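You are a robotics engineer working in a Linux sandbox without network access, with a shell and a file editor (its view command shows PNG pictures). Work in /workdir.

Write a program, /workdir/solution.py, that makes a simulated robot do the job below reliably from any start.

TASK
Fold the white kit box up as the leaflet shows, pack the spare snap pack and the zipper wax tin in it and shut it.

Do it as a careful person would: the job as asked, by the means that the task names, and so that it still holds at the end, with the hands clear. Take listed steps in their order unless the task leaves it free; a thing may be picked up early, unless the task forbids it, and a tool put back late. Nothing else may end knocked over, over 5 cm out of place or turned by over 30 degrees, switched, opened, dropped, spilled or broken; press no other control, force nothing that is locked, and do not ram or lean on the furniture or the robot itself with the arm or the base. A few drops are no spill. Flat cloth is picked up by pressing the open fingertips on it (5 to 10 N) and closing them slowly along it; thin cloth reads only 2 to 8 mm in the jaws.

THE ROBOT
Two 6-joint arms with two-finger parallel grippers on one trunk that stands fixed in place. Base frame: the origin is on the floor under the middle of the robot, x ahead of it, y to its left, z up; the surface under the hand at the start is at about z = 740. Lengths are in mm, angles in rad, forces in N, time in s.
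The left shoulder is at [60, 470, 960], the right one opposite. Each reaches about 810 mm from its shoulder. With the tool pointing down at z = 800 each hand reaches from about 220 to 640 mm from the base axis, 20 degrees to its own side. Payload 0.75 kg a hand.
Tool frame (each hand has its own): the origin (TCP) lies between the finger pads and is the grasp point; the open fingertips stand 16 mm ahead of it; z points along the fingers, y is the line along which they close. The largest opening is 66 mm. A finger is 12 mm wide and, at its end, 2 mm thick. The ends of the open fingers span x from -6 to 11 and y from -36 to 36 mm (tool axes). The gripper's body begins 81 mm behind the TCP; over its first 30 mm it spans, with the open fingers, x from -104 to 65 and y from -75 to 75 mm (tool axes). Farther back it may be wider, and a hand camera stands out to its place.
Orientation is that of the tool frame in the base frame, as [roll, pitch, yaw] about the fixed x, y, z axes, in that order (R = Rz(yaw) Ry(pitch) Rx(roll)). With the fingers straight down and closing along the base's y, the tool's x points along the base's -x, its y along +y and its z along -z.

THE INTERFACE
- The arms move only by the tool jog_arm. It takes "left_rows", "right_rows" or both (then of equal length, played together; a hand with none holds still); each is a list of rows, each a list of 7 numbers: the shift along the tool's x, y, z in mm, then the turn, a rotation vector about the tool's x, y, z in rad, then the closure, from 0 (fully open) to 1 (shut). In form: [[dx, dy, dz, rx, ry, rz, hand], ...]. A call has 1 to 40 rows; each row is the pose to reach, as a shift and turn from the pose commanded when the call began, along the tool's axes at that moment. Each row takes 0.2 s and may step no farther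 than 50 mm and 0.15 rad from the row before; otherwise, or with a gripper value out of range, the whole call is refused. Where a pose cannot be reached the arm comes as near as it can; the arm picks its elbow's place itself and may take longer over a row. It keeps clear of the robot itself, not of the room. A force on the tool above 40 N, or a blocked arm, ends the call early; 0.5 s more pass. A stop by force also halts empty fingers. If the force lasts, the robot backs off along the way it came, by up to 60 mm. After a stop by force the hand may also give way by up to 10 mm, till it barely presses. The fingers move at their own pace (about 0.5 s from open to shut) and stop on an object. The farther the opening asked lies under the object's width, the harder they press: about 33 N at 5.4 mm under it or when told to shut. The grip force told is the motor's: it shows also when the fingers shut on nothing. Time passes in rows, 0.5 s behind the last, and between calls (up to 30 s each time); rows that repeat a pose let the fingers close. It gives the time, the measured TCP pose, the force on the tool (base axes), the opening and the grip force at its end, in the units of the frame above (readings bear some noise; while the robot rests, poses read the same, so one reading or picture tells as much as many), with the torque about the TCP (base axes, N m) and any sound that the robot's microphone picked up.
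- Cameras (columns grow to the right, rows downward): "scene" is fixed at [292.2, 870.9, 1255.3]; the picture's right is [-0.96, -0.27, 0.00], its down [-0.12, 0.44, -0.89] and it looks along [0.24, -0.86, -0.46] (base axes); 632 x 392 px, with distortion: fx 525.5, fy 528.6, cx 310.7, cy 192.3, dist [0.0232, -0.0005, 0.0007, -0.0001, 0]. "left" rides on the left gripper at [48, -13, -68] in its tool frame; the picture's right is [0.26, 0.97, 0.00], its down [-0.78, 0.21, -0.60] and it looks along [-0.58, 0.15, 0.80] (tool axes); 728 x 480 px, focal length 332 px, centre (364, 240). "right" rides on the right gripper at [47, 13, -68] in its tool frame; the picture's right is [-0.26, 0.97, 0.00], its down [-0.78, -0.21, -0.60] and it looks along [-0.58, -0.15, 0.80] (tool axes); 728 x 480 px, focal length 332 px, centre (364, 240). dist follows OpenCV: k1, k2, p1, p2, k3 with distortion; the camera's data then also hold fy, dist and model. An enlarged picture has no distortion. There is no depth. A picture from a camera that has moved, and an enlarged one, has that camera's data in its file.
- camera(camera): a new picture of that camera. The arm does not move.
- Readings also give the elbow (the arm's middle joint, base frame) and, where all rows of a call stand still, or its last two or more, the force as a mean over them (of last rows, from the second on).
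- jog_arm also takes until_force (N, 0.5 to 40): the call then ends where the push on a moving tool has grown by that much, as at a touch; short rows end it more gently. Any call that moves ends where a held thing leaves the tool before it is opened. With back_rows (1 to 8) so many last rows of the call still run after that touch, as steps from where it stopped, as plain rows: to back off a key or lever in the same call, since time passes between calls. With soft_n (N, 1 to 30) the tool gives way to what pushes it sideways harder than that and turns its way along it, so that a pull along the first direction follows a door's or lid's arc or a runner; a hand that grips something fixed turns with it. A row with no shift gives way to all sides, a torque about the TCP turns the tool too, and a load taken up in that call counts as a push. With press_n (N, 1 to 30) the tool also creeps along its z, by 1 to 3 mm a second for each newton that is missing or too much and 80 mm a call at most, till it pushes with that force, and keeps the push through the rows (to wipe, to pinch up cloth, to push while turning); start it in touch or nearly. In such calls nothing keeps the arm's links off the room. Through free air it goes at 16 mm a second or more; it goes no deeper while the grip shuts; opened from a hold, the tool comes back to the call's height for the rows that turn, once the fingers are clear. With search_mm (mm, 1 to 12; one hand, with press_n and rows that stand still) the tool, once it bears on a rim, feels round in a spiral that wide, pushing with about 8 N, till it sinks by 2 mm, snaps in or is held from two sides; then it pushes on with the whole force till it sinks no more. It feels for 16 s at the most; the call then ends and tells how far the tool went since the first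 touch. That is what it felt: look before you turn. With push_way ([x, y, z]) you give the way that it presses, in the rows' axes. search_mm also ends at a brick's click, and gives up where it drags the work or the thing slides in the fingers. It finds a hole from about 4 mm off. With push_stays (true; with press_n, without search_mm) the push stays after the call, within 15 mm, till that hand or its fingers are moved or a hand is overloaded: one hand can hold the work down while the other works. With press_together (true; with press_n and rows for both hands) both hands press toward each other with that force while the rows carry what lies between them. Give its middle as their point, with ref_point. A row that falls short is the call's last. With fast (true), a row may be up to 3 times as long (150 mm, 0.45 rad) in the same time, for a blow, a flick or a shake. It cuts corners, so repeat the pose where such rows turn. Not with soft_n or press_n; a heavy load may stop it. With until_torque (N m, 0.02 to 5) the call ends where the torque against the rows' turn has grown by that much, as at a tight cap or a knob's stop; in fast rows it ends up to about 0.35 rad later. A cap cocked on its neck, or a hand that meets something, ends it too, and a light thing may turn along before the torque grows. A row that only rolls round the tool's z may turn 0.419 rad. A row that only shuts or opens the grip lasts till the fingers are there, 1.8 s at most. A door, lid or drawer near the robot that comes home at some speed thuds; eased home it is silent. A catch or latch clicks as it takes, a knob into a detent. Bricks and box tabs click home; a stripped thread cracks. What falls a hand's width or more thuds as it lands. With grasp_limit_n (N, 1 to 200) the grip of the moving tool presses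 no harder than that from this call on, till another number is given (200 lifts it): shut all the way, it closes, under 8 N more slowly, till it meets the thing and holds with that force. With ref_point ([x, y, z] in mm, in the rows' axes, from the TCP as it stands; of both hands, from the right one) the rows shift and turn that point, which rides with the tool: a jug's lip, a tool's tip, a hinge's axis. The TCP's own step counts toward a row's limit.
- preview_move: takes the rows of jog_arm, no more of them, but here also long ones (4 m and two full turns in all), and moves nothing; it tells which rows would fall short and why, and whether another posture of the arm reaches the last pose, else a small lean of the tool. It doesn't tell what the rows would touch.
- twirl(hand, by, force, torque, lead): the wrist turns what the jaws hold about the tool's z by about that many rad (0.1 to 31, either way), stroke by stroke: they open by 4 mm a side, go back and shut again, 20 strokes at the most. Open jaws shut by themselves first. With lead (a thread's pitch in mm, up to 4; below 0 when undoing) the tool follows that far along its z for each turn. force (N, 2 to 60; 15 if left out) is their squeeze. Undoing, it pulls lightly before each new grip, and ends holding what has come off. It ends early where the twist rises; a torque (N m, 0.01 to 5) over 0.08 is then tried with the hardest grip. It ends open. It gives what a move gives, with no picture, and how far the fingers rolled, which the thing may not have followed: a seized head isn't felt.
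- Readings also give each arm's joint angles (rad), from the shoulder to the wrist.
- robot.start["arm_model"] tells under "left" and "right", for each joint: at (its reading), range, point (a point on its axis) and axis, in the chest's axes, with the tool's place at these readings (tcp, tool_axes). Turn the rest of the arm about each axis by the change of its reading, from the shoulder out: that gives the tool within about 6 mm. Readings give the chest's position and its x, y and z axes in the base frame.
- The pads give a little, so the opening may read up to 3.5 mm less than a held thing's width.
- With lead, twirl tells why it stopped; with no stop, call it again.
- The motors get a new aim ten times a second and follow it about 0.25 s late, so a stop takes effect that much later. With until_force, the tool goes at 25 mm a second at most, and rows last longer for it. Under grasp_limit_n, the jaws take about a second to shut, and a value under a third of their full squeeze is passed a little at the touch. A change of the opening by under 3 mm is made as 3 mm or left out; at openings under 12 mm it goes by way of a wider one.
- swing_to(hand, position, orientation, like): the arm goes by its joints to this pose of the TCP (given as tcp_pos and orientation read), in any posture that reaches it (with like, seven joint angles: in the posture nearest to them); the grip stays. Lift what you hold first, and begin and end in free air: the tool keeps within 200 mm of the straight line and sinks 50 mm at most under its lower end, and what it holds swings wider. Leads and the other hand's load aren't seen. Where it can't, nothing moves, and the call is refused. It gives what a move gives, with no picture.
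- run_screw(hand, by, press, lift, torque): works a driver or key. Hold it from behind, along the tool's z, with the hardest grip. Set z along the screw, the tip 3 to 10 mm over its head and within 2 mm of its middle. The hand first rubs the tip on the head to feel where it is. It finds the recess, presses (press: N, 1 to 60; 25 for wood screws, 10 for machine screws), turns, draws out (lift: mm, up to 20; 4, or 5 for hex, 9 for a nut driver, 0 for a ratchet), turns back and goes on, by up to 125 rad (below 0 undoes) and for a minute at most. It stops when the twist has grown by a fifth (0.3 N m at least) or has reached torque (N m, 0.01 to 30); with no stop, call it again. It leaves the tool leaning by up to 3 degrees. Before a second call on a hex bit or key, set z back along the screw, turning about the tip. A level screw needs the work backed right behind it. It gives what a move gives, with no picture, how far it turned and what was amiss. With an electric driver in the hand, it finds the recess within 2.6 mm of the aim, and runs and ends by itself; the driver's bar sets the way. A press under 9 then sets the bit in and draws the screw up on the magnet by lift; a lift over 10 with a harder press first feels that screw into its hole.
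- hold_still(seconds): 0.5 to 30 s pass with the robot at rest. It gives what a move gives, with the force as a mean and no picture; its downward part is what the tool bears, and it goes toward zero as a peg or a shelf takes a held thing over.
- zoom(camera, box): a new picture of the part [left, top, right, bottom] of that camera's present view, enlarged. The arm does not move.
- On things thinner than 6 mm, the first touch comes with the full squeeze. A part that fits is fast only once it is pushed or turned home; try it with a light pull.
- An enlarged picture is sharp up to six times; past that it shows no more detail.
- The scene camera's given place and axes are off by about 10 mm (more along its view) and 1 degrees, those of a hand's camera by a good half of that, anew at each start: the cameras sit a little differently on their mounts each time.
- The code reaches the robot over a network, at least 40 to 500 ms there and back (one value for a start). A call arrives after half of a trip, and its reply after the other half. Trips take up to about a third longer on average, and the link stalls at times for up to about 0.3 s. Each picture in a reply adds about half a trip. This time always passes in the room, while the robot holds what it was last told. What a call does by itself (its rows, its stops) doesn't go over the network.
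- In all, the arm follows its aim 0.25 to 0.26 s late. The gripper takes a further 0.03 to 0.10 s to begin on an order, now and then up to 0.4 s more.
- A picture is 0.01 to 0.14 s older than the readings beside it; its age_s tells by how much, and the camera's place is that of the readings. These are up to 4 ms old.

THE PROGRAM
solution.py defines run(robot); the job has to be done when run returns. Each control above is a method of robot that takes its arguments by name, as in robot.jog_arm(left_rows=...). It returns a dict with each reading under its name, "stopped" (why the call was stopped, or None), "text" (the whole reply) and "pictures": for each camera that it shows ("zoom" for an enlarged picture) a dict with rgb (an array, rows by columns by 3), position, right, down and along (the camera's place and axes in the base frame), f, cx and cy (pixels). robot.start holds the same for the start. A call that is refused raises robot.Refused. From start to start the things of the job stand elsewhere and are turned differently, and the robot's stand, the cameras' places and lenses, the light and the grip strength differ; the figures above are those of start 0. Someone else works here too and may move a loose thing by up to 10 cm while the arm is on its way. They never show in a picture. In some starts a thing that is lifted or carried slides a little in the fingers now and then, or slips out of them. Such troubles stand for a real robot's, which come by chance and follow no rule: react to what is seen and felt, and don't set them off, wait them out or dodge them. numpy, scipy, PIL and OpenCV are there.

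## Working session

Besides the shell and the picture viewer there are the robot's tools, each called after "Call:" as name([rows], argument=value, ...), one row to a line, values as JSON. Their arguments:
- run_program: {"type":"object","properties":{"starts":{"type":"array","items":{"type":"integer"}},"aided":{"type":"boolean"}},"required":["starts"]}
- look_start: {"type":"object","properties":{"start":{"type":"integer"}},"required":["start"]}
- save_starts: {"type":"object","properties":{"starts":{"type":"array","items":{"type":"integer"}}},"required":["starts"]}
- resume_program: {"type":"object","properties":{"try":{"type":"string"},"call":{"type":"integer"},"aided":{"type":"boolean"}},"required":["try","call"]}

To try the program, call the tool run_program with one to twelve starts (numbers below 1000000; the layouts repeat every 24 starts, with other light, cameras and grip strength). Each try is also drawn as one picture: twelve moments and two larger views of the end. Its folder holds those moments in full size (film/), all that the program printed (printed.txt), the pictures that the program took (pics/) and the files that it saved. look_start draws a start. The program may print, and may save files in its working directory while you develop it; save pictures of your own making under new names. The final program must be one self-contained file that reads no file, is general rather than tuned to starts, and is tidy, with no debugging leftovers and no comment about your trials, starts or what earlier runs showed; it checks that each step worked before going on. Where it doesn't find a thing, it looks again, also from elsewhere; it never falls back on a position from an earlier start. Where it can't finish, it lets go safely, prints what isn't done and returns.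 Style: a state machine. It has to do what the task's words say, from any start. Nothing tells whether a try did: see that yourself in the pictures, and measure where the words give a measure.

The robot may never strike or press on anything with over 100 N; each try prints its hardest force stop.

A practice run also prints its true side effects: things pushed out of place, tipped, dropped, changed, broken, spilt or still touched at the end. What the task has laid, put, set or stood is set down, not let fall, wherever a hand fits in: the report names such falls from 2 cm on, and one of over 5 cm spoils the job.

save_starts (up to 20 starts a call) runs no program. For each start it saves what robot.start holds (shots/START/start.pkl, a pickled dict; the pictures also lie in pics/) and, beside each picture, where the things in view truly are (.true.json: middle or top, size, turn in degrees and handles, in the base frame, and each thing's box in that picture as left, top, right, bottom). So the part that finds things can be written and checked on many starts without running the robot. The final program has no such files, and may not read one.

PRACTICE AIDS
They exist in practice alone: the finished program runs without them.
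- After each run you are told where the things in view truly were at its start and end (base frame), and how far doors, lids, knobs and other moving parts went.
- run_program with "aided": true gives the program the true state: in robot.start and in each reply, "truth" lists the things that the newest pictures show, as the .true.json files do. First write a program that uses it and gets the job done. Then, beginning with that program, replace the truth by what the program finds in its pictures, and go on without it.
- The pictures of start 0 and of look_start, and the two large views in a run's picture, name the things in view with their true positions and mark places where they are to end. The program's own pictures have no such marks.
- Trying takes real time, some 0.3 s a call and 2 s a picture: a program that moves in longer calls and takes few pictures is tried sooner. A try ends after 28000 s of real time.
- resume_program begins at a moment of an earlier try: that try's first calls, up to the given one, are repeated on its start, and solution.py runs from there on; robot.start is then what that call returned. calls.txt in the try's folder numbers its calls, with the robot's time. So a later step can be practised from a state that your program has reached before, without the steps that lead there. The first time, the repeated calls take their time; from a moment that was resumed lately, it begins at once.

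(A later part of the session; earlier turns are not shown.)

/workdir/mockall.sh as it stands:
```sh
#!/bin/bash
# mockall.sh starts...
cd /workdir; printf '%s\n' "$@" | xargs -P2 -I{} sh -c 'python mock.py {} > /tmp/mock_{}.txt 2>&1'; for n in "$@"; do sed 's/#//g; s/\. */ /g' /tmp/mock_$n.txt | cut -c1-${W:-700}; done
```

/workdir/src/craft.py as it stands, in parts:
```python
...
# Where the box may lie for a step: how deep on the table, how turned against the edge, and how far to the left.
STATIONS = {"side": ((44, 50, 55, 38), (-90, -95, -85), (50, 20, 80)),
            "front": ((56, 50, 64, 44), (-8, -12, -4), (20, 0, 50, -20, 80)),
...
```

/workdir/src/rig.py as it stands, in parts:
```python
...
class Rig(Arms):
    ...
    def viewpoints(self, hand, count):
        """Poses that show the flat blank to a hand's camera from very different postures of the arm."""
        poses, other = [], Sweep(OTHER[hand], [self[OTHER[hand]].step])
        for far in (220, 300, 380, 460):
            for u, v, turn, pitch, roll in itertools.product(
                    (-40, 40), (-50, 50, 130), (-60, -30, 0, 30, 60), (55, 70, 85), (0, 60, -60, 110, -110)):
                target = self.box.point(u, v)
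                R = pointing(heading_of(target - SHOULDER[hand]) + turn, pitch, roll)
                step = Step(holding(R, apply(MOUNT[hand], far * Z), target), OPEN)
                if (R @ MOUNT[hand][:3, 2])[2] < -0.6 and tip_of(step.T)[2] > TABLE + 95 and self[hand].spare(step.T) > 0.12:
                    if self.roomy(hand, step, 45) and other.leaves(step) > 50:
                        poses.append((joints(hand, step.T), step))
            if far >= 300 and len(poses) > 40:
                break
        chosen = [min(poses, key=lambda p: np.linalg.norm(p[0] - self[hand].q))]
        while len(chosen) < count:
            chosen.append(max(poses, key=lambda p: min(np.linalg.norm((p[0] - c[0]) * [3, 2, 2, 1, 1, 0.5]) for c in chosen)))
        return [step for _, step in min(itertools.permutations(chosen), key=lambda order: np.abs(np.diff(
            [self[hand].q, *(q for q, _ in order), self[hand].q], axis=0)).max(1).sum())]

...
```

```bash
cd /workdir; sed -i 's/"side": ((44, 50, 55, 38), (-90, -95, -85), (50, 20, 80))/"side": ((52, 46, 58, 40), (-90, -95, -85), (50, 20, 80))/' src/craft.py; time ./mockall.sh 15 0 4 1
```

```text
Traceback (most recent call last):
  File "/workdir/mock py", line 63, in <module>
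    try: runpy run_path('/workdir/solution py')['run'](F);P(n,'ok',F n,'calls',round(F t),'s; cpu',round(time time()-t))
         ~~~~~~~~~~~~~~~~~~~~~~~~~~~~~~~~~~~~~~~~~~~~~^^^
  File "/workdir/solution py", line 4, in run
    b=Ops(robot);b run()
                 ~~~~~^^
  File "/workdir/src/job py", line 135, in run
    state = getattr(self, state)()
  File "/workdir/src/job py", line 41, in survey
    self calibrate()
    ~~~~~~~~~~~~~~^^
  File "/workdir/src/ops py", line 77, in calibrate
    super() calibrate();print('misfits',s calibration misfits,'room',round(heading_of(s room inward),1),round(s room edge),round(s room back))
    ~~~~~~~~~~~~~~~~~^^
  File "/workdir/mock py", line 59, in calibrate
    for st in s viewpoints(h,4): s travel(**{h:st})
              ~~~~~~~~~~~~^^^^^
  File "/workdir/src/rig py", line 55, in viewpoints
    chosen = [min(poses, key=lambda p: np linalg norm(p[0] - self[hand] q))]
              ~~~^^^^^^^^^^^^^^^^^^^^^^^^^^^^^^^^^^^^^^^^^^^^^^^^^^^^^^^^^^
ValueError: min() iterable argument is empty
Traceback (most recent call last):
  File "/workdir/mock py", line 63, in <module>
    try: runpy run_path('/workdir/solution py')['run'](F);P(n,'ok',F n,'calls',round(F t),'s; cpu',round(time time()-t))
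         ~~~~~~~~~~~~~~~~~~~~~~~~~~~~~~~~~~~~~~~~~~~~~^^^
  File "/workdir/solution py", line 4, in run
    b=Ops(robot);b run()
                 ~~~~~^^
  File "/workdir/src/job py", line 135, in run
    state = getattr(self, state)()
  File "/workdir/src/job py", line 41, in survey
    self calibrate()
    ~~~~~~~~~~~~~~^^
  File "/workdir/src/ops py", line 77, in calibrate
    super() calibrate();print('misfits',s calibration misfits,'room',round(heading_of(s room inward),1),round(s room edge),round(s room back))
    ~~~~~~~~~~~~~~~~~^^
  File "/workdir/mock py", line 59, in calibrate
    for st in s viewpoints(h,4): s travel(**{h:st})
              ~~~~~~~~~~~~^^^^^
  File "/workdir/src/rig py", line 55, in viewpoints
    chosen = [min(poses, key=lambda p: np linalg norm(p[0] - self[hand] q))]
              ~~~^^^^^^^^^^^^^^^^^^^^^^^^^^^^^^^^^^^^^^^^^^^^^^^^^^^^^^^^^^
ValueError: min() iterable argument is empty
Traceback (most recent call last):
  File "/workdir/mock py", line 63, in <module>
    try: runpy run_path('/workdir/solution py')['run'](F);P(n,'ok',F n,'calls',round(F t),'s; cpu',round(time time()-t))
         ~~~~~~~~~~~~~~~~~~~~~~~~~~~~~~~~~~~~~~~~~~~~~^^^
  File "/workdir/solution py", line 4, in run
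    b=Ops(robot);b run()
                 ~~~~~^^
  File "/workdir/src/job py", line 135, in run
    state = getattr(self, state)()
  File "/workdir/src/job py", line 41, in survey
    self calibrate()
    ~~~~~~~~~~~~~~^^
  File "/workdir/src/ops py", line 77, in calibrate
    super() calibrate();print('misfits',s calibration misfits,'room',round(heading_of(s room inward),1),round(s room edge),round(s room back))
    ~~~~~~~~~~~~~~~~~^^
  File "/workdir/mock py", line 59, in calibrate
    for st in s viewpoints(h,4): s travel(**{h:st})
              ~~~~~~~~~~~~^^^^^
  File "/workdir/src/rig py", line 55, in viewpoints
    chosen = [min(poses, key=lambda p: np linalg norm(p[0] - self[hand] q))]
              ~~~^^^^^^^^^^^^^^^^^^^^^^^^^^^^^^^^^^^^^^^^^^^^^^^^^^^^^^^^^^
ValueError: min() iterable argument is empty
Traceback (most recent call last):
  File "/workdir/mock py", line 63, in <module>
    try: runpy run_path('/workdir/solution py')['run'](F);P(n,'ok',F n,'calls',round(F t),'s; cpu',round(time time()-t))
         ~~~~~~~~~~~~~~~~~~~~~~~~~~~~~~~~~~~~~~~~~~~~~^^^
  File "/workdir/solution py", line 4, in run
    b=Ops(robot);b run()
                 ~~~~~^^
  File "/workdir/src/job py", line 135, in run
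    state = getattr(self, state)()
  File "/workdir/src/job py", line 41, in survey
    self calibrate()
    ~~~~~~~~~~~~~~^^
  File "/workdir/src/ops py", line 77, in calibrate
    super() calibrate();print('misfits',s calibration misfits,'room',round(heading_of(s room inward),1),round(s room edge),round(s room back))
    ~~~~~~~~~~~~~~~~~^^
  File "/workdir/mock py", line 59, in calibrate
    for st in s viewpoints(h,4): s travel(**{h:st})
              ~~~~~~~~~~~~^^^^^
  File "/workdir/src/rig py", line 55, in viewpoints
    chosen = [min(poses, key=lambda p: np linalg norm(p[0] - self[hand] q))]
              ~~~^^^^^^^^^^^^^^^^^^^^^^^^^^^^^^^^^^^^^^^^^^^^^^^^^^^^^^^^^^
ValueError: min() iterable argument is empty
real	0m1.914s
user	0m3.367s
sys	0m0.323s
```

```bash
cd /workdir; sed -i 's/other.leaves(step) > 50/other.leaves(step) > 38/; s/self.roomy(hand, step, 45)/self.roomy(hand, step, 38)/' src/rig.py; grep -n "clearance(\|leaves(" src/{rig,craft,pack}.py | grep -o "> *[0-9]*" | sort | uniq -c; time ./mockall.sh 15 0 4 1
```

```text
      3 > 
      1 > 12
      1 > 18
      1 > 38
      3 > 4
      1 > 6
slide [313 50 ] -90 carry [317 1  20 ] -8 carry [441 1   0 ] 90 carry [383 3 -50 ] 20 15 ok 315 calls 780 s; cpu 16
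slide [360 9  50 ] -90 carry [364 9  20 ] -8 carry [488 9   0 ] 90 carry [430 9 -50 ] 20 0 ok 312 calls 736 s; cpu 9
slide [308 8  50 ] -90 carry [313 20 ] -8 carry [437 2   0 ] 90 carry [379 6 -50 ] 20 fetch spare snap pack In state pack: the spare snap pack is out of reach fetch spare snap pack In state pack: the spare snap pack is out of reach fetch spare snap pack In state pack: the spare snap pack is out of reach fetch spare snap pack In state pack: the spare snap pack is out of reach fetch spare snap pack In state pack: the spare snap pack is out of reach 4 STUCK packing the spare snap pack did not work
slide [296 7  49 9] -95 carry [307 4  50 ] -90 carry [312 9  20 ] -8 carry [437 0 ] 90 carry [379 2 -50 ] 20 1 ok 322 calls 772 s; cpu 16
real	0m33.215s
user	0m57.121s
sys	0m0.340s
```

Call:
run_program(starts=[15,0,1,2,3,5], aided=true)

```text
start 15: the program crashed; ended at 883 s after 509 calls; force stops 0; side effects: none; picture: runs/058_start15/film.png
truly, at the start (base frame, mm): white kit box middle [457.0, 19.0, 741.0], turned 12.0 degrees; spare snap pack middle [515.0, -270.0, 749.0], turned -14.0 degrees; white kit box inside top [457.0, 21.0, 743.0], turned 12.0 degrees; zipper wax tin middle [335.0, -247.0, 749.0], turned 66.0 degrees; white kit box left back ear middle [326.0, 86.0, 741.0], turned to 0.0 degrees (shut 90.0, open 0.0); white kit box left side middle [345.0, -4.0, 741.0], turned to 0.0 degrees (shut 90.0, open 0.0); white kit box left lid wing middle [318.0, 180.0, 741.0], turned to 0.0 degrees (shut 90.0, open 0.0); white kit box left front ear middle [365.0, -95.0, 741.0], turned to -0.0 degrees (shut 90.0, open 0.0); white kit box back wall middle [437.0, 112.0, 741.0], turned to -0.0 degrees (shut 90.0,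 open 0.0); white kit box lid middle [419.0, 199.0, 741.0], turned to 0.0 degrees (shut 90.0, open 0.0); white kit box front wall middle [476.0, -73.0, 741.0], turned to -0.0 degrees (shut 90.0, open 0.0); white kit box wall top middle [483.0, -103.0, 741.0], turned to -0.0 degrees (shut 90.0, open 0.0); white kit box inner wall middle [489.0, -133.0, 741.0], turned to -0.0 degrees (shut 90.0, open 0.0); white kit box lid flap middle [401.0, 281.0, 741.0], turned to 0.0 degrees (shut 90.0, open 0.0); white kit box right back ear middle [549.0, 134.0, 741.0], turned to 0.0 degrees (shut 90.0, open 0.0); white kit box right side middle [569.0, 43.0, 741.0], turned to 0.0 degrees (shut 90.0, open 0.0)
truly, at the end (base frame, mm): white kit box middle [390.0, -61.0, 741.0], turned 21.0 degrees; spare snap pack middle [360.0, -68.0, 752.0], turned 20.0 degrees; white kit box inside top [389.0, -59.0, 743.0], turned 21.0 degrees; zipper wax tin middle [335.0, -247.0, 749.0], turned 66.0 degrees; white kit box lid flap middle [318.0, 128.0, 876.0], turned to 57.6 degrees (shut 90.0, open 0.0); white kit box right lid wing middle [412.0, 105.0, 833.0], turned to 97.3 degrees (shut 90.0, open 0.0); white kit box lid middle [334.0, 86.0, 815.0], turned to -0.1 degrees (shut 90.0, open 0.0); white kit box wall top middle [412.0, -120.0, 797.0], turned to 81.8 degrees (shut 90.0, open 0.0); white kit box left front ear middle [359.0, -140.0, 769.0], turned to 89.6 degrees (shut 90.0, open 0.0); white kit box left lid wing middle [263.0, 48.0, 833.0], turned to 97.5 degrees (shut 90.0, open 0.0); white kit box front wall middle [413.0, -123.0, 769.0], turned to 89.5 degrees (shut 90.0, open 0.0); white kit box inner wall middle [411.0, -117.0, 770.0], turned to 97.4 degrees (shut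 90.0, open 0.0); white kit box left side middle [309.0, -91.0, 769.0], turned to 90.4 degrees (shut 90.0, open 0.0); white kit box right front ear middle [466.0, -100.0, 769.0], turned to 89.6 degrees (shut 90.0, open 0.0); white kit box left back ear middle [314.0, -23.0, 769.0], turned to 92.2 degrees (shut 90.0, open 0.0); white kit box back wall middle [358.0, 22.0, 759.0], turned to 39.1 degrees (shut 90.0, open 0.0)
truly, parts that move: white kit box left back ear turns from 90 (shut) to 0 (open) degrees: 0 at the start, -58.4 to 163.3 on the way, 92.2 at the end; white kit box left side turns from 90 (shut) to 0 (open) degrees: 0 at the start, 0 to 154.9 on the way, 90.4 at the end; white kit box left lid wing turns from 90 (shut) to 0 (open) degrees: 0 at the start, 0 to 165.7 on the way, 97.5 at the end; white kit box left front ear turns from 90 (shut) to 0 (open) degrees: -0 at the start, -58.4 to 155.2 on the way, 89.6 at the end; white kit box back wall turns from 90 (shut) to 0 (open) degrees: -0 at the start, -1.7 to 89.2 on the way, 39.1 at the end; white kit box lid turns from 90 (shut) to 0 (open) degrees: 0 at the start, -0.1 to 9.9 on the way, -0.1 at the end; white kit box front wall turns from 90 (shut) to 0 (open) degrees: -0 at the start, -0.3 to 90.5 on the way, 89.5 at the end; white kit box wall top turns from 90 (shut) to 0 (open) degrees: -0 at the start, -0 to 97.5 on the way, 81.8 at the end
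73 t=860 front=90 top=82 inner=97 back=39 flap=58 w-=98 w+=97 fit 0.71 moved [-0.2  0.6 -0.2] tilt 0 true-est [-0.1 -0.3  0.8] items [ 0. -2.] None
#== state pack call 473
#-- packing the zipper wax tin 2 call 473
In state pack: the zipper wax tin is not to be seen.
#-- getting on in state pack 2 call 473
look #482 t=866 front=90 top=82 inner=97 back=39 flap=58 w-=98 w+=97 fit 0.73 moved [ 0.7 -0.7  0.1] tilt 0 true-est [-0.7  0.4  0.7] items [0. 0.] None
#== state pack call 482
#-- packing the zipper wax tin 3 call 482
In state pack: the zipper wax tin is not to be seen.
#-- getting on in state pack 3 call 482
look #491 t=871 front=90 top=82 inner=97 back=39 flap=58 w-=98 w+=97 fit 0.71 moved [-0.7  0.4 -0. ] tilt 0 true-est [0.  0.  0.8] items [ 1. -0.] None
#== state pack call 491
#-- packing the zipper wax tin 4 call 491
In state pack: the zipper wax tin is not to be seen.
#-- getting on in state pack 4 call 491
look #500 t=876 front=90 top=82 inner=97 back=39 flap=58 w-=98 w+=97 fit 0.72 moved [ 0.7 -0.2  0. ] tilt 0 true-est [-0.7  0.2  0.7] items [ 0. -1.] None
#== state pack call 500
#-- packing the zipper wax tin 5 call 500
In state pack: the zipper wax tin is not to be seen.
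#-- getting on in state pack 5 call 500
look #509 t=882 front=90 top=82 inner=97 back=39 flap=58 w-=98 w+=97 fit 0.72 moved [0.3 0.2 0. ] tilt 0 true-est [-1.   0.   0.7] items [-0. -0.] None
#== state pack call 509
#-- packing the zipper wax tin 6 call 509
Traceback (most recent call last):
  File "solution.py", line 4, in run
    b=Ops(robot);b.run()
                 ~~~~~^^
  File "/workdir/src/job.py", line 135, in run
    state = getattr(self, state)()
  File "/workdir/src/ops.py", line 89, in state
    s.save(name);return getattr(Job,name)(s)
                        ~~~~~~~~~~~~~~~~~^^^
  File "/workdir/src/job.py", line 90, in pack
    self.attempt(f"packing the {item.name}")
    ~~~~~~~~~~~~^^^^^^^^^^^^^^^^^^^^^^^^^^^^
  File "/workdir/src/ops.py", line 58, in attempt
    print('#--',what,s.attempts[what]+1,'call',s.n);super().attempt(what)
                                                    ~~~~~~~~~~~~~~~^^^^^^
  File "/workdir/src/job.py", line 24, in attempt
    raise GiveUp(f"{what} did not work")
base.GiveUp: packing the zipper wax tin did not work

start 0: the program crashed; ended at 1112 s after 605 calls; force stops 1, the hardest at 40 N; side effects: none; picture: runs/058_start0/film.png
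truly, at the start (base frame, mm): white kit box middle [441.0, 39.0, 741.0], turned -12.0 degrees; spare snap pack middle [490.0, -372.0, 749.0], turned -129.0 degrees; white kit box inside top [441.0, 41.0, 743.0], turned -12.0 degrees; zipper wax tin middle [463.0, -247.0, 749.0], turned -159.0 degrees; white kit box left side middle [329.0, 62.0, 741.0], turned to -0.0 degrees (shut 90.0, open 0.0); white kit box left back ear middle [348.0, 153.0, 741.0], turned to 0.0 degrees (shut 90.0, open 0.0); white kit box left front ear middle [310.0, -28.0, 741.0], turned to -0.0 degrees (shut 90.0, open 0.0); white kit box back wall middle [460.0, 132.0, 741.0], turned to -0.0 degrees (shut 90.0, open 0.0); white kit box front wall middle [421.0, -53.0, 741.0], turned to -0.0 degrees (shut 90.0, open 0.0); white kit box wall top middle [415.0, -83.0, 741.0], turned to -0.0 degrees (shut 90.0, open 0.0); white kit box left lid wing middle [378.0, 242.0, 741.0], turned to 0.0 degrees (shut 90.0, open 0.0); white kit box inner wall middle [409.0, -113.0, 741.0], turned to -0.0 degrees (shut 90.0, open 0.0); white kit box lid middle [478.0, 219.0, 741.0], turned to 0.0 degrees (shut 90.0, open 0.0); white kit box right side middle [552.0, 16.0, 741.0], turned to 0.0 degrees (shut 90.0, open 0.0); white kit box right back ear middle [571.0, 107.0, 741.0], turned to 0.0 degrees (shut 90.0, open 0.0); white kit box right front ear middle [533.0, -75.0, 741.0], turned to -0.0 degrees (shut 90.0, open 0.0)
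truly, at the end (base frame, mm): spare snap pack middle [399.0, -321.0, 752.0], turned -142.0 degrees; white kit box right lid wing middle [404.0, -142.0, 833.0], turned to 87.4 degrees (shut 90.0, open 0.0); white kit box lid flap middle [305.0, -147.0, 877.0], turned to 60.5 degrees (shut 90.0, open 0.0); white kit box lid middle [331.0, -182.0, 815.0], turned to 0.3 degrees (shut 90.0, open 0.0); white kit box back wall middle [372.0, -238.0, 759.0], turned to 39.2 degrees (shut 90.0, open 0.0); white kit box right side middle [494.0, -257.0, 769.0], turned to 88.9 degrees (shut 90.0, open 0.0); white kit box left side middle [354.0, -360.0, 769.0], turned to 89.4 degrees (shut 90.0, open 0.0); white kit box inner wall middle [459.0, -357.0, 770.0], turned to 96.0 degrees (shut 90.0, open 0.0); kit box leaflet middle [780.0, 286.0, 873.0], turned -86.0 degrees
truly, parts that move: white kit box left side turns from 90 (shut) to 0 (open) degrees: -0 at the start, -0 to 148.3 on the way, 89.4 at the end; white kit box left back ear turns from 90 (shut) to 0 (open) degrees: 0 at the start, -33.7 to 161.8 on the way, 93.6 at the end; white kit box left front ear turns from 90 (shut) to 0 (open) degrees: -0 at the start, -33.8 to 158.1 on the way, 89.6 at the end; white kit box back wall turns from 90 (shut) to 0 (open) degrees: -0 at the start, -6.2 to 89 on the way, 39.2 at the end; white kit box front wall turns from 90 (shut) to 0 (open) degrees: -0 at the start, -0 to 90.5 on the way, 89.5 at the end; white kit box wall top turns from 90 (shut) to 0 (open) degrees: -0 at the start, -0 to 97.4 on the way, 83.1 at the end; white kit box left lid wing turns from 90 (shut) to 0 (open) degrees: 0 at the start, 0 to 162.7 on the way, 76.9 at the end; white kit box inner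 wall turns from 90 (shut) to 0 (open) degrees: -0 at the start, -0 to 100.7 on the way, 96 at the end
the shoulder); short by 4.0 mm and 0.035 rad)']
  ! 593 ['left hand out of reach, approached as far as the arm can: row 8 (row 8: joint 6 at its end (1 is at the shoulder); short by 19.0 mm and 0.052 rad)']
    probe front=90 top=83 inner=96 back=27 lid=-2 flap=56 w-=77 w+=87 tilt 0 true-est [ 158.5 -330.3   18.2] gap 0.0 F [-1.5  6.7 -5.8] err [202.9  51.3   6.2]
  ~ 595 spare snap pack [399.0, -278.0, 752.0] -> [399.0, -321.0, 752.0] tilt 0
  ! 595 ['right hand out of reach, approached as far as the arm can: row 35 (row 35: the arm is stretched; short by 6.0 mm and 0.052 rad)']
  searched 0.12738853503184713 0.21678321678321677
look #600 t=1095 front=90 top=83 inner=96 back=39 flap=60 w-=77 w+=87 fit 0.22 moved [-44.3  -3.4   0. ] tilt 0 true-est [ 202.7 -326.9   18.1] items None None
  ! 601 ['left hand out of reach, approached as far as the arm can: row 6 (row 6: the arm would meet the other arm; short by 11.0 mm and 0.105 rad)']
  ! 602 ['left hand out of reach, approached as far as the arm can: row 21 (row 21: joint 6 at its end (1 is at the shoulder); short by 5.0 mm and 0.035 rad)']
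  ! 603 ['left hand out of reach, approached as far as the arm can: row 4 (row 4: joint 6 at its end (1 is at the shoulder); short by 4.0 mm and 0.035 rad)']
    probe front=90 top=83 inner=96 back=39 flap=60 w-=77 w+=87 tilt 0 true-est [ 202.7 -326.9   18.1] gap 0.0 F [-1.8  6.1  0.4] err [189.4  74.2 -32.9]
#== state tuck call 605
#-- tucking the flap in 6 call 605
Traceback (most recent call last):
  File "solution.py", line 4, in run
    b=Ops(robot);b.run()
                 ~~~~~^^
  File "/workdir/src/job.py", line 135, in run
    state = getattr(self, state)()
  File "/workdir/src/ops.py", line 89, in state
    s.save(name);return getattr(Job,name)(s)
                        ~~~~~~~~~~~~~~~~~^^^
  File "/workdir/src/job.py", line 109, in tuck
    self.attempt("tucking the flap in")
    ~~~~~~~~~~~~^^^^^^^^^^^^^^^^^^^^^^^
  File "/workdir/src/ops.py", line 58, in attempt
    print('#--',what,s.attempts[what]+1,'call',s.n);super().attempt(what)
                                                    ~~~~~~~~~~~~~~~^^^^^^
  File "/workdir/src/job.py", line 24, in attempt
    raise GiveUp(f"{what} did not work")
base.GiveUp: tucking the flap in did not work

start 1: the program crashed; ended at 1106 s after 565 calls; force stops 0; side effects: none; picture: runs/058_start1/film.png
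truly, at the start (base frame, mm): white kit box middle [422.0, -42.0, 741.0], turned -14.0 degrees; spare snap pack middle [433.0, -338.0, 749.0], turned -40.0 degrees; white kit box inside top [422.0, -40.0, 743.0], turned -14.0 degrees; zipper wax tin middle [318.0, -263.0, 749.0], turned 31.0 degrees; white kit box left side middle [311.0, -14.0, 741.0], turned to 0.0 degrees (shut 90.0, open 0.0); white kit box left back ear middle [333.0, 76.0, 741.0], turned to 0.0 degrees (shut 90.0, open 0.0); white kit box back wall middle [444.0, 50.0, 741.0], turned to -0.0 degrees (shut 90.0, open 0.0); white kit box left front ear middle [288.0, -104.0, 741.0], turned to -0.0 degrees (shut 90.0, open 0.0); white kit box front wall middle [399.0, -133.0, 741.0], turned to -0.0 degrees (shut 90.0, open 0.0); white kit box left lid wing middle [368.0, 164.0, 741.0], turned to 0.0 degrees (shut 90.0, open 0.0); white kit box lid middle [466.0, 136.0, 741.0], turned to 0.0 degrees (shut 90.0, open 0.0); white kit box wall top middle [391.0, -163.0, 741.0], turned to -0.0 degrees (shut 90.0, open 0.0); white kit box inner wall middle [384.0, -193.0, 741.0], turned to -0.0 degrees (shut 90.0, open 0.0); white kit box right side middle [532.0, -70.0, 741.0], turned to 0.0 degrees (shut 90.0, open 0.0); white kit box right back ear middle [555.0, 20.0, 741.0], turned to 0.0 degrees (shut 90.0, open 0.0); white kit box right front ear middle [510.0, -159.0, 741.0], turned to -0.0 degrees (shut 90.0, open 0.0)
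truly, at the end (base frame, mm): white kit box middle [390.0, -77.0, 741.0], turned 21.0 degrees; spare snap pack middle [359.0, -87.0, 752.0], turned 21.0 degrees; white kit box inside top [389.0, -75.0, 743.0], turned 21.0 degrees; white kit box lid flap middle [318.0, 112.0, 876.0], turned to 58.3 degrees (shut 90.0, open 0.0); white kit box right lid wing middle [411.0, 89.0, 833.0], turned to 98.1 degrees (shut 90.0, open 0.0); white kit box lid middle [334.0, 70.0, 815.0], turned to -0.3 degrees (shut 90.0, open 0.0); white kit box wall top middle [413.0, -136.0, 797.0], turned to 83.7 degrees (shut 90.0, open 0.0); white kit box left lid wing middle [263.0, 32.0, 833.0], turned to 97.7 degrees (shut 90.0, open 0.0); white kit box left side middle [309.0, -108.0, 769.0], turned to 89.4 degrees (shut 90.0, open 0.0); white kit box front wall middle [414.0, -139.0, 769.0], turned to 89.5 degrees (shut 90.0, open 0.0); white kit box inner wall middle [411.0, -133.0, 770.0], turned to 95.5 degrees (shut 90.0, open 0.0); white kit box right front ear middle [467.0, -115.0, 770.0], turned to 89.6 degrees (shut 90.0, open 0.0); white kit box left back ear middle [314.0, -40.0, 769.0], turned to 92.7 degrees (shut 90.0, open 0.0); white kit box back wall middle [358.0, 5.0, 759.0], turned to 39.2 degrees (shut 90.0, open 0.0); white kit box right back ear middle [422.0, 2.0, 770.0], turned to 92.3 degrees (shut 90.0, open 0.0); white kit box right side middle [471.0, -46.0, 769.0], turned to 88.9 degrees (shut 90.0, open 0.0)
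truly, parts that move: white kit box left side turns from 90 (shut) to 0 (open) degrees: 0 at the start, 0 to 150.5 on the way, 89.4 at the end; white kit box left back ear turns from 90 (shut) to 0 (open) degrees: 0 at the start, -43 to 158.6 on the way, 92.7 at the end; white kit box back wall turns from 90 (shut) to 0 (open) degrees: -0 at the start, -3.3 to 89.8 on the way, 39.2 at the end; white kit box left front ear turns from 90 (shut) to 0 (open) degrees: -0 at the start, -43.1 to 152.2 on the way, 89.6 at the end; white kit box front wall turns from 90 (shut) to 0 (open) degrees: -0 at the start, -0.5 to 90.5 on the way, 89.5 at the end; white kit box left lid wing turns from 90 (shut) to 0 (open) degrees: 0 at the start, 0 to 165.6 on the way, 97.7 at the end; white kit box lid turns from 90 (shut) to 0 (open) degrees: 0 at the start, -0.3 to 9.8 on the way, -0.3 at the end; white kit box wall top turns from 90 (shut) to 0 (open) degrees: -0 at the start, -0 to 98 on the way, 83.7 at the end
0 top=84 inner=96 back=39 flap=58 w-=98 w+=98 fit 0.69 moved [ 0.  -0.3 -0. ] tilt 0 true-est [-6.5 -8.8 -0.9] items [ -6. -10.] None
#== state pack call 529
#-- packing the zipper wax tin 2 call 529
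In state pack: the zipper wax tin is not to be seen.
#-- getting on in state pack 2 call 529
look #538 t=1078 front=90 top=84 inner=96 back=39 flap=58 w-=98 w+=98 fit 0.69 moved [-0.2 -0.5  0. ] tilt 0 true-est [-6.3 -8.3 -0.9] items [-7. -8.] None
#== state pack call 538
#-- packing the zipper wax tin 3 call 538
In state pack: the zipper wax tin is not to be seen.
#-- getting on in state pack 3 call 538
look #547 t=1086 front=90 top=84 inner=96 back=39 flap=58 w-=98 w+=98 fit 0.69 moved [ 0.1  0.5 -0. ] tilt 0 true-est [-6.4 -8.8 -0.9] items [-5. -8.] None
#== state pack call 547
#-- packing the zipper wax tin 4 call 547
In state pack: the zipper wax tin is not to be seen.
#-- getting on in state pack 4 call 547
look #556 t=1094 front=90 top=84 inner=96 back=39 flap=58 w-=98 w+=98 fit 0.68 moved [-0.   0.4  0.1] tilt 0 true-est [-6.4 -9.1 -1. ] items [ -8. -12.] None
#== state pack call 556
#-- packing the zipper wax tin 5 call 556
In state pack: the zipper wax tin is not to be seen.
#-- getting on in state pack 5 call 556
look #565 t=1103 front=90 top=84 inner=96 back=39 flap=58 w-=98 w+=98 fit 0.68 moved [-0.4 -0.7 -0.1] tilt 0 true-est [-6.  -8.4 -0.9] items [-6. -8.] None
#== state pack call 565
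#-- packing the zipper wax tin 6 call 565
Traceback (most recent call last):
  File "solution.py", line 4, in run
    b=Ops(robot);b.run()
                 ~~~~~^^
  File "/workdir/src/job.py", line 135, in run
    state = getattr(self, state)()
  File "/workdir/src/ops.py", line 89, in state
    s.save(name);return getattr(Job,name)(s)
                        ~~~~~~~~~~~~~~~~~^^^
  File "/workdir/src/job.py", line 90, in pack
    self.attempt(f"packing the {item.name}")
    ~~~~~~~~~~~~^^^^^^^^^^^^^^^^^^^^^^^^^^^^
  File "/workdir/src/ops.py", line 58, in attempt
    print('#--',what,s.attempts[what]+1,'call',s.n);super().attempt(what)
                                                    ~~~~~~~~~~~~~~~^^^^^^
  File "/workdir/src/job.py", line 24, in attempt
    raise GiveUp(f"{what} did not work")
base.GiveUp: packing the zipper wax tin did not work

start 2: the program crashed; ended at 1019 s after 552 calls; force stops 0; side effects: none; picture: runs/058_start2/film.png
truly, at the start (base frame, mm): white kit box middle [448.0, 65.0, 741.0], turned 35.0 degrees; spare snap pack middle [404.0, -247.0, 749.0], turned 80.0 degrees; white kit box inside top [447.0, 66.0, 743.0], turned 35.0 degrees; zipper wax tin middle [316.0, -220.0, 749.0], turned -74.0 degrees; white kit box left back ear middle [302.0, 75.0, 741.0], turned to 0.0 degrees (shut 90.0, open 0.0); white kit box back wall middle [394.0, 142.0, 741.0], turned to -0.0 degrees (shut 90.0, open 0.0); white kit box left lid wing middle [258.0, 159.0, 741.0], turned to 0.0 degrees (shut 90.0, open 0.0); white kit box lid middle [343.0, 215.0, 741.0], turned to 0.0 degrees (shut 90.0, open 0.0); white kit box left side middle [355.0, -1.0, 741.0], turned to 0.0 degrees (shut 90.0, open 0.0); white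 kit box left front ear middle [408.0, -76.0, 741.0], turned to -0.0 degrees (shut 90.0, open 0.0); white kit box right back ear middle [489.0, 206.0, 741.0], turned to 0.0 degrees (shut 90.0, open 0.0); white kit box lid flap middle [295.0, 284.0, 741.0], turned to 0.0 degrees (shut 90.0, open 0.0); white kit box right lid wing middle [426.0, 276.0, 741.0], turned to 0.0 degrees (shut 90.0, open 0.0); white kit box front wall middle [502.0, -13.0, 741.0], turned to -0.0 degrees (shut 90.0, open 0.0); white kit box right side middle [542.0, 130.0, 741.0], turned to 0.0 degrees (shut 90.0, open 0.0); white kit box wall top middle [520.0, -38.0, 741.0], turned to -0.0 degrees (shut 90.0, open 0.0)
truly, at the end (base frame, mm): white kit box middle [387.0, -63.0, 742.0], turned 20.0 degrees; spare snap pack middle [358.0, -70.0, 752.0], turned 20.0 degrees; white kit box inside top [387.0, -61.0, 743.0], turned 20.0 degrees; white kit box lid flap middle [319.0, 126.0, 878.0], turned to 58.8 degrees (shut 90.0, open 0.0); white kit box right lid wing middle [413.0, 101.0, 833.0], turned to 96.4 degrees (shut 90.0, open 0.0); white kit box lid middle [334.0, 84.0, 816.0], turned to -0.1 degrees (shut 90.0, open 0.0); white kit box wall top middle [409.0, -123.0, 796.0], turned to 91.0 degrees (shut 90.0, open 0.0); white kit box left lid wing middle [264.0, 48.0, 833.0], turned to 99.2 degrees (shut 90.0, open 0.0); white kit box front wall middle [410.0, -126.0, 769.0], turned to 89.5 degrees (shut 90.0, open 0.0); white kit box inner wall middle [407.0, -119.0, 769.0], turned to 88.3 degrees (shut 90.0, open 0.0); white kit box left side middle [306.0, -92.0, 769.0], turned to 90.1 degrees (shut 90.0, open 0.0); white kit box right front ear middle [462.0, -104.0, 769.0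], turned to 89.6 degrees (shut 90.0, open 0.0); white kit box left back ear middle [313.0, -24.0, 769.0], turned to 93.3 degrees (shut 90.0, open 0.0); white kit box back wall middle [357.0, 20.0, 759.0], turned to 39.7 degrees (shut 90.0, open 0.0); white kit box right back ear middle [420.0, 14.0, 769.0], turned to 93.9 degrees (shut 90.0, open 0.0); white kit box right side middle [468.0, -34.0, 769.0], turned to 90.4 degrees (shut 90.0, open 0.0)
truly, parts that move: white kit box left back ear turns from 90 (shut) to 0 (open) degrees: 0 at the start, -42.9 to 160.9 on the way, 93.3 at the end; white kit box back wall turns from 90 (shut) to 0 (open) degrees: -0 at the start, -2.1 to 90.3 on the way, 39.7 at the end; white kit box left lid wing turns from 90 (shut) to 0 (open) degrees: 0 at the start, 0 to 168.1 on the way, 99.2 at the end; white kit box lid turns from 90 (shut) to 0 (open) degrees: 0 at the start, -0.1 to 9.6 on the way, -0.1 at the end; white kit box left side turns from 90 (shut) to 0 (open) degrees: 0 at the start, 0 to 150.5 on the way, 90.1 at the end; white kit box left front ear turns from 90 (shut) to 0 (open) degrees: -0 at the start, -43 to 159.7 on the way, 89.6 at the end; white kit box right back ear turns from 90 (shut) to 0 (open) degrees: 0 at the start, -67.3 to 161.9 on the way, 93.9 at the end; white kit box lid flap turns from 90 (shut) to 0 (open) degrees: 0 at the start, 0 to 108.7 on the way, 58.8 at the end
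t=994 front=90 top=91 inner=88 back=40 flap=59 w-=99 w+=96 fit 0.71 moved [1.3 0.  0.1] tilt 0 true-est [ 5.7 -1.9  0.4] items [ 7. -3.] None
#== state pack call 516
#-- packing the zipper wax tin 2 call 516
In state pack: the zipper wax tin is not to be seen.
#-- getting on in state pack 2 call 516
look #525 t=1000 front=90 top=91 inner=88 back=40 flap=59 w-=99 w+=96 fit 0.70 moved [-0.3  0.3  0. ] tilt 0 true-est [ 6.  -2.1  0.4] items [ 7. -4.] None
#== state pack call 525
#-- packing the zipper wax tin 3 call 525
In state pack: the zipper wax tin is not to be seen.
#-- getting on in state pack 3 call 525
look #534 t=1006 front=90 top=91 inner=88 back=40 flap=59 w-=99 w+=96 fit 0.67 moved [-1.1 -0.5 -0.2] tilt 0 true-est [ 7.1 -1.6  0.6] items [ 7. -4.] None
#== state pack call 534
#-- packing the zipper wax tin 4 call 534
In state pack: the zipper wax tin is not to be seen.
#-- getting on in state pack 4 call 534
look #543 t=1012 front=90 top=91 inner=88 back=40 flap=59 w-=99 w+=96 fit 0.68 moved [0.2 0.1 0. ] tilt 0 true-est [ 6.9 -1.7  0.5] items [ 7. -4.] None
#== state pack call 543
#-- packing the zipper wax tin 5 call 543
In state pack: the zipper wax tin is not to be seen.
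#-- getting on in state pack 5 call 543
look #552 t=1018 front=90 top=91 inner=88 back=40 flap=59 w-=99 w+=96 fit 0.69 moved [1.4 0.6 0.2] tilt 0 true-est [ 5.5 -2.3  0.4] items [ 6. -4.] None
#== state pack call 552
#-- packing the zipper wax tin 6 call 552
Traceback (most recent call last):
  File "solution.py", line 4, in run
    b=Ops(robot);b.run()
                 ~~~~~^^
  File "/workdir/src/job.py", line 135, in run
    state = getattr(self, state)()
  File "/workdir/src/ops.py", line 89, in state
    s.save(name);return getattr(Job,name)(s)
                        ~~~~~~~~~~~~~~~~~^^^
  File "/workdir/src/job.py", line 90, in pack
    self.attempt(f"packing the {item.name}")
    ~~~~~~~~~~~~^^^^^^^^^^^^^^^^^^^^^^^^^^^^
  File "/workdir/src/ops.py", line 58, in attempt
    print('#--',what,s.attempts[what]+1,'call',s.n);super().attempt(what)
                                                    ~~~~~~~~~~~~~~~^^^^^^
  File "/workdir/src/job.py", line 24, in attempt
    raise GiveUp(f"{what} did not work")
base.GiveUp: packing the zipper wax tin did not work

start 3: the program crashed; ended at 1112 s after 562 calls; force stops 0; side effects: none; picture: runs/058_start3/film.png
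truly, at the start (base frame, mm): white kit box middle [427.0, 3.0, 741.0], turned -2.0 degrees; spare snap pack middle [462.0, -292.0, 749.0], turned 83.0 degrees; white kit box inside top [427.0, 5.0, 743.0], turned -2.0 degrees; zipper wax tin middle [380.0, -239.0, 749.0], turned -59.0 degrees; white kit box inner wall middle [422.0, -153.0, 741.0], turned to -0.0 degrees (shut 90.0, open 0.0); white kit box wall top middle [423.0, -122.0, 741.0], turned to -0.0 degrees (shut 90.0, open 0.0); white kit box left side middle [313.0, 7.0, 741.0], turned to 0.0 degrees (shut 90.0, open 0.0); white kit box front wall middle [424.0, -91.0, 741.0], turned to -0.0 degrees (shut 90.0, open 0.0); white kit box left back ear middle [316.0, 99.0, 741.0], turned to 0.0 degrees (shut 90.0, open 0.0); white kit box left front ear middle [310.0, -86.0, 741.0], turned to -0.0 degrees (shut 90.0, open 0.0); white kit box right front ear middle [538.0, -93.0, 741.0], turned to -0.0 degrees (shut 90.0, open 0.0); white kit box back wall middle [430.0, 97.0, 741.0], turned to -0.0 degrees (shut 90.0, open 0.0); white kit box left lid wing middle [331.0, 192.0, 741.0], turned to 0.0 degrees (shut 90.0, open 0.0); white kit box lid middle [433.0, 186.0, 741.0], turned to 0.0 degrees (shut 90.0, open 0.0); white kit box right side middle [541.0, -1.0, 741.0], turned to 0.0 degrees (shut 90.0, open 0.0); white kit box right back ear middle [544.0, 92.0, 741.0], turned to 0.0 degrees (shut 90.0, open 0.0)
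truly, at the end (base frame, mm): white kit box middle [452.0, -257.0, 741.0], turned 18.0 degrees; spare snap pack middle [418.0, -259.0, 752.0], turned -163.0 degrees; white kit box inside top [451.0, -256.0, 743.0], turned 18.0 degrees; zipper wax tin middle [488.0, -240.0, 752.0], turned -37.0 degrees; white kit box left lid wing middle [332.0, -146.0, 835.0], turned to 99.2 degrees (shut 90.0, open 0.0); white kit box lid flap middle [390.0, -71.0, 881.0], turned to 61.2 degrees (shut 90.0, open 0.0); white kit box lid middle [403.0, -111.0, 818.0], turned to -0.5 degrees (shut 90.0, open 0.0); white kit box left back ear middle [378.0, -217.0, 769.0], turned to 92.7 degrees (shut 90.0, open 0.0); white kit box left side middle [369.0, -285.0, 769.0], turned to 89.4 degrees (shut 90.0, open 0.0); white kit box back wall middle [424.0, -174.0, 760.0], turned to 41.4 degrees (shut 90.0, open 0.0); white kit box right lid wing middle [484.0, -96.0, 836.0], turned to 93.0 degrees (shut 90.0, open 0.0); white kit box wall top middle [472.0, -318.0, 797.0], turned to 85.2 degrees (shut 90.0, open 0.0); white kit box right back ear middle [487.0, -180.0, 769.0], turned to 92.0 degrees (shut 90.0, open 0.0); white kit box inner wall middle [470.0, -314.0, 770.0], turned to 94.0 degrees (shut 90.0, open 0.0); white kit box front wall middle [473.0, -321.0, 769.0], turned to 89.5 degrees (shut 90.0, open 0.0); white kit box right side middle [534.0, -230.0, 769.0], turned to 89.4 degrees (shut 90.0, open 0.0)
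truly, parts that move: white kit box inner wall turns from 90 (shut) to 0 (open) degrees: -0 at the start, -0 to 100.6 on the way, 94 at the end; white kit box wall top turns from 90 (shut) to 0 (open) degrees: -0 at the start, -0 to 97.2 on the way, 85.2 at the end; white kit box left side turns from 90 (shut) to 0 (open) degrees: 0 at the start, 0 to 147.4 on the way, 89.4 at the end; white kit box front wall turns from 90 (shut) to 0 (open) degrees: -0 at the start, -0.1 to 90.5 on the way, 89.5 at the end; white kit box left back ear turns from 90 (shut) to 0 (open) degrees: 0 at the start, -29.6 to 159.6 on the way, 92.7 at the end; white kit box left front ear turns from 90 (shut) to 0 (open) degrees: -0 at the start, -29.7 to 154.5 on the way, 89.6 at the end; white kit box right front ear turns from 90 (shut) to 0 (open) degrees: -0 at the start, -28.1 to 159.1 on the way, 89.6 at the end; white kit box back wall turns from 90 (shut) to 0 (open) degrees: -0 at the start, -3.4 to 88.7 on the way, 41.4 at the end
can take the box there.
#-- getting on in state lower 1 call 522
  searched 0.14135338345864662 0.13580246913580246
look #532 t=1079 front=90 top=85 inner=94 back=41 flap=61 w-=99 w+=93 fit 0.14 moved [ 7.9 -0.2 -2.4] tilt 0 true-est [-251.3 -608.7   12. ] items None [-7. -3.]
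#== state lower call 532
#-- lowering the lid 3 call 532
#carry [384.7   0. ] 11
In state lower: no hand can take the box there.
#-- getting on in state lower 2 call 532
  searched 0.2764976958525346 0.13615023474178403
look #542 t=1089 front=90 top=85 inner=94 back=41 flap=61 w-=99 w+=93 fit 0.28 moved [16.2  3.   0.1] tilt 0 true-est [-267.5 -611.7   11.9] items None [-6. -3.]
#== state lower call 542
#-- lowering the lid 4 call 542
#carry [384.7   0. ] 11
In state lower: no hand can take the box there.
#-- getting on in state lower 3 call 542
  searched 0.27675840978593275 0.14150943396226415
look #552 t=1099 front=90 top=85 inner=94 back=41 flap=61 w-=99 w+=93 fit 0.28 moved [ 0.9 -0.3 -0.1] tilt 0 true-est [-268.4 -611.4   12. ] items None [-6. -3.]
#== state lower call 552
#-- lowering the lid 5 call 552
#carry [384.7   0. ] 11
In state lower: no hand can take the box there.
#-- getting on in state lower 4 call 552
  searched 0.2831050228310502 0.1166936790923825
look #562 t=1109 front=90 top=85 inner=94 back=41 flap=61 w-=99 w+=93 fit 0.28 moved [-0.9  1.1 -0. ] tilt 0 true-est [-267.5 -612.5   12. ] items [-6. -2.] [-8. -4.]
#== state lower call 562
#-- lowering the lid 6 call 562
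Traceback (most recent call last):
  File "solution.py", line 4, in run
    b=Ops(robot);b.run()
                 ~~~~~^^
  File "/workdir/src/job.py", line 135, in run
    state = getattr(self, state)()
  File "/workdir/src/ops.py", line 89, in state
    s.save(name);return getattr(Job,name)(s)
                        ~~~~~~~~~~~~~~~~~^^^
  File "/workdir/src/job.py", line 102, in lower
    self.attempt("lowering the lid")
    ~~~~~~~~~~~~^^^^^^^^^^^^^^^^^^^^
  File "/workdir/src/ops.py", line 58, in attempt
    print('#--',what,s.attempts[what]+1,'call',s.n);super().attempt(what)
                                                    ~~~~~~~~~~~~~~~^^^^^^
  File "/workdir/src/job.py", line 24, in attempt
    raise GiveUp(f"{what} did not work")
base.GiveUp: lowering the lid did not work

start 5: the program crashed; ended at 1170 s after 600 calls; force stops 0; side effects: wj kit box lid is still touched; picture: runs/058_start5/film.png
truly, at the start (base frame, mm): white kit box middle [453.0, -7.0, 741.0], turned 18.0 degrees; spare snap pack middle [487.0, -234.0, 749.0], turned 82.0 degrees; white kit box inside top [453.0, -5.0, 743.0], turned 18.0 degrees; zipper wax tin middle [332.0, -231.0, 749.0], turned -173.0 degrees; white kit box left back ear middle [316.0, 45.0, 741.0], turned to 0.0 degrees (shut 90.0, open 0.0); white kit box left side middle [345.0, -43.0, 741.0], turned to 0.0 degrees (shut 90.0, open 0.0); white kit box left lid wing middle [297.0, 137.0, 741.0], turned to 0.0 degrees (shut 90.0, open 0.0); white kit box back wall middle [423.0, 82.0, 741.0], turned to -0.0 degrees (shut 90.0, open 0.0); white kit box lid middle [395.0, 167.0, 741.0], turned to 0.0 degrees (shut 90.0, open 0.0); white kit box left front ear middle [374.0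, -131.0, 741.0], turned to -0.0 degrees (shut 90.0, open 0.0); white kit box lid flap middle [368.0, 247.0, 741.0], turned to 0.0 degrees (shut 90.0, open 0.0); white kit box front wall middle [483.0, -97.0, 741.0], turned to -0.0 degrees (shut 90.0, open 0.0); white kit box inner wall middle [502.0, -155.0, 741.0], turned to -0.0 degrees (shut 90.0, open 0.0); white kit box wall top middle [493.0, -126.0, 741.0], turned to -0.0 degrees (shut 90.0, open 0.0); white kit box right back ear middle [532.0, 117.0, 741.0], turned to 0.0 degrees (shut 90.0, open 0.0); white kit box right lid wing middle [491.0, 202.0, 741.0], turned to 0.0 degrees (shut 90.0, open 0.0)
truly, at the end (base frame, mm): white kit box lid flap middle [385.0, -67.0, 864.0], turned to 61.2 degrees (shut 90.0, open 0.0); white kit box lid middle [402.0, -113.0, 807.0], turned to 0.4 degrees (shut 90.0, open 0.0); white kit box back wall middle [428.0, -182.0, 757.0], turned to 33.9 degrees (shut 90.0, open 0.0); white kit box right back ear middle [492.0, -187.0, 769.0], turned to 91.9 degrees (shut 90.0, open 0.0); white kit box left lid wing middle [331.0, -149.0, 825.0], turned to 97.7 degrees (shut 90.0, open 0.0); white kit box right lid wing middle [480.0, -93.0, 825.0], turned to 96.3 degrees (shut 90.0, open 0.0); white kit box left side middle [379.0, -296.0, 769.0], turned to 90.4 degrees (shut 90.0, open 0.0); white kit box right side middle [541.0, -234.0, 769.0], turned to 89.4 degrees (shut 90.0, open 0.0); white kit box wall top middle [483.0, -325.0, 797.0], turned to 89.1 degrees (shut 90.0, open 0.0); white kit box inner wall middle [481.0, -321.0, 769.0], turned to 90.2 degrees (shut 90.0, open 0.0); kit box leaflet middle [727.0, 185.0, 873.0], turned -90.0 degrees
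truly, parts that move: white kit box left back ear turns from 90 (shut) to 0 (open) degrees: 0 at the start, -54.8 to 159 on the way, 92.5 at the end; white kit box left side turns from 90 (shut) to 0 (open) degrees: 0 at the start, 0 to 153.8 on the way, 90.4 at the end; white kit box left lid wing turns from 90 (shut) to 0 (open) degrees: 0 at the start, 0 to 166.5 on the way, 97.7 at the end; white kit box back wall turns from 90 (shut) to 0 (open) degrees: -0 at the start, -3.4 to 89.3 on the way, 33.9 at the end; white kit box lid turns from 90 (shut) to 0 (open) degrees: 0 at the start, -0.9 to 9.8 on the way, 0.4 at the end; white kit box left front ear turns from 90 (shut) to 0 (open) degrees: -0 at the start, -54.8 to 159.4 on the way, 89.6 at the end; white kit box lid flap turns from 90 (shut) to 0 (open) degrees: 0 at the start, 0 to 111.6 on the way, 61.2 at the end; white kit box front wall turns from 90 (shut) to 0 (open) degrees: -0 at the start, -0.5 to 90.4 on the way, 89.5 at the end
 err [-0.3  0.1 -0.3]
    probe front=90 top=89 inner=90 back=35 lid=2 flap=61 w-=98 w+=96 tilt 0 true-est [  60.6 -180.5   -0.7] gap 0.0 F [-5.4  8.5  2.7] err [-3.   0.  -2.4]
  searched 0.02518891687657431 0.0
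look #574 t=1092 front=90 top=89 inner=90 back=36 lid=1 flap=61 w-=98 w+=96 fit 0.03 moved [-0.4 -0.   0.1] tilt 0 true-est [  61.1 -180.5   -0.8] items None None
    probe front=90 top=89 inner=90 back=37 flap=61 w-=98 w+=96 tilt 0 true-est [  61.1 -180.5   -0.8] gap 0.0 F [-4.4  7.1  1.1] err [-4.   0.3 -2.3]
#== state tuck call 578
#-- tucking the flap in 5 call 578
  searched 0.03275109170305677 0.0
look #583 t=1115 front=90 top=89 inner=90 back=37 flap=61 w-=98 w+=96 fit 0.03 moved [ 0.1  0.2 -0.1] tilt 0 true-est [  60.9 -180.7   -0.7] items None None
    probe front=90 top=89 inner=90 back=36 flap=61 w-=98 w+=96 tilt 0 true-est [  60.9 -180.7   -0.7] gap 0.0 F [-5.6 -4.8  1.2] err [-0.1  0.3 -0.4]
    probe front=90 top=89 inner=90 back=33 flap=61 w-=98 w+=96 tilt 0 true-est [  65.9 -187.7    0.3] gap 0.0 F [-3.4  7.1  3.9] err [-3.9 -0.1 -2.5]
  searched 0.03611738148984198 0.0
look #596 t=1146 front=90 top=89 inner=90 back=33 flap=61 w-=98 w+=96 fit 0.04 moved [ 2.2 -6.3  0.6] tilt 0 true-est [  63.8 -181.4   -0.3] items None None
    probe front=90 top=89 inner=90 back=34 flap=61 w-=98 w+=96 tilt 0 true-est [  63.8 -181.4   -0.3] gap 0.0 F [-5.8  8.2  1.5] err [-4.8  0.2 -2.5]
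#== state tuck call 600
#-- tucking the flap in 6 call 600
Traceback (most recent call last):
  File "solution.py", line 4, in run
    b=Ops(robot);b.run()
                 ~~~~~^^
  File "/workdir/src/job.py", line 135, in run
    state = getattr(self, state)()
  File "/workdir/src/ops.py", line 89, in state
    s.save(name);return getattr(Job,name)(s)
                        ~~~~~~~~~~~~~~~~~^^^
  File "/workdir/src/job.py", line 109, in tuck
    self.attempt("tucking the flap in")
    ~~~~~~~~~~~~^^^^^^^^^^^^^^^^^^^^^^^
  File "/workdir/src/ops.py", line 58, in attempt
    print('#--',what,s.attempts[what]+1,'call',s.n);super().attempt(what)
                                                    ~~~~~~~~~~~~~~~^^^^^^
  File "/workdir/src/job.py", line 24, in attempt
    raise GiveUp(f"{what} did not work")
base.GiveUp: tucking the flap in did not work
```

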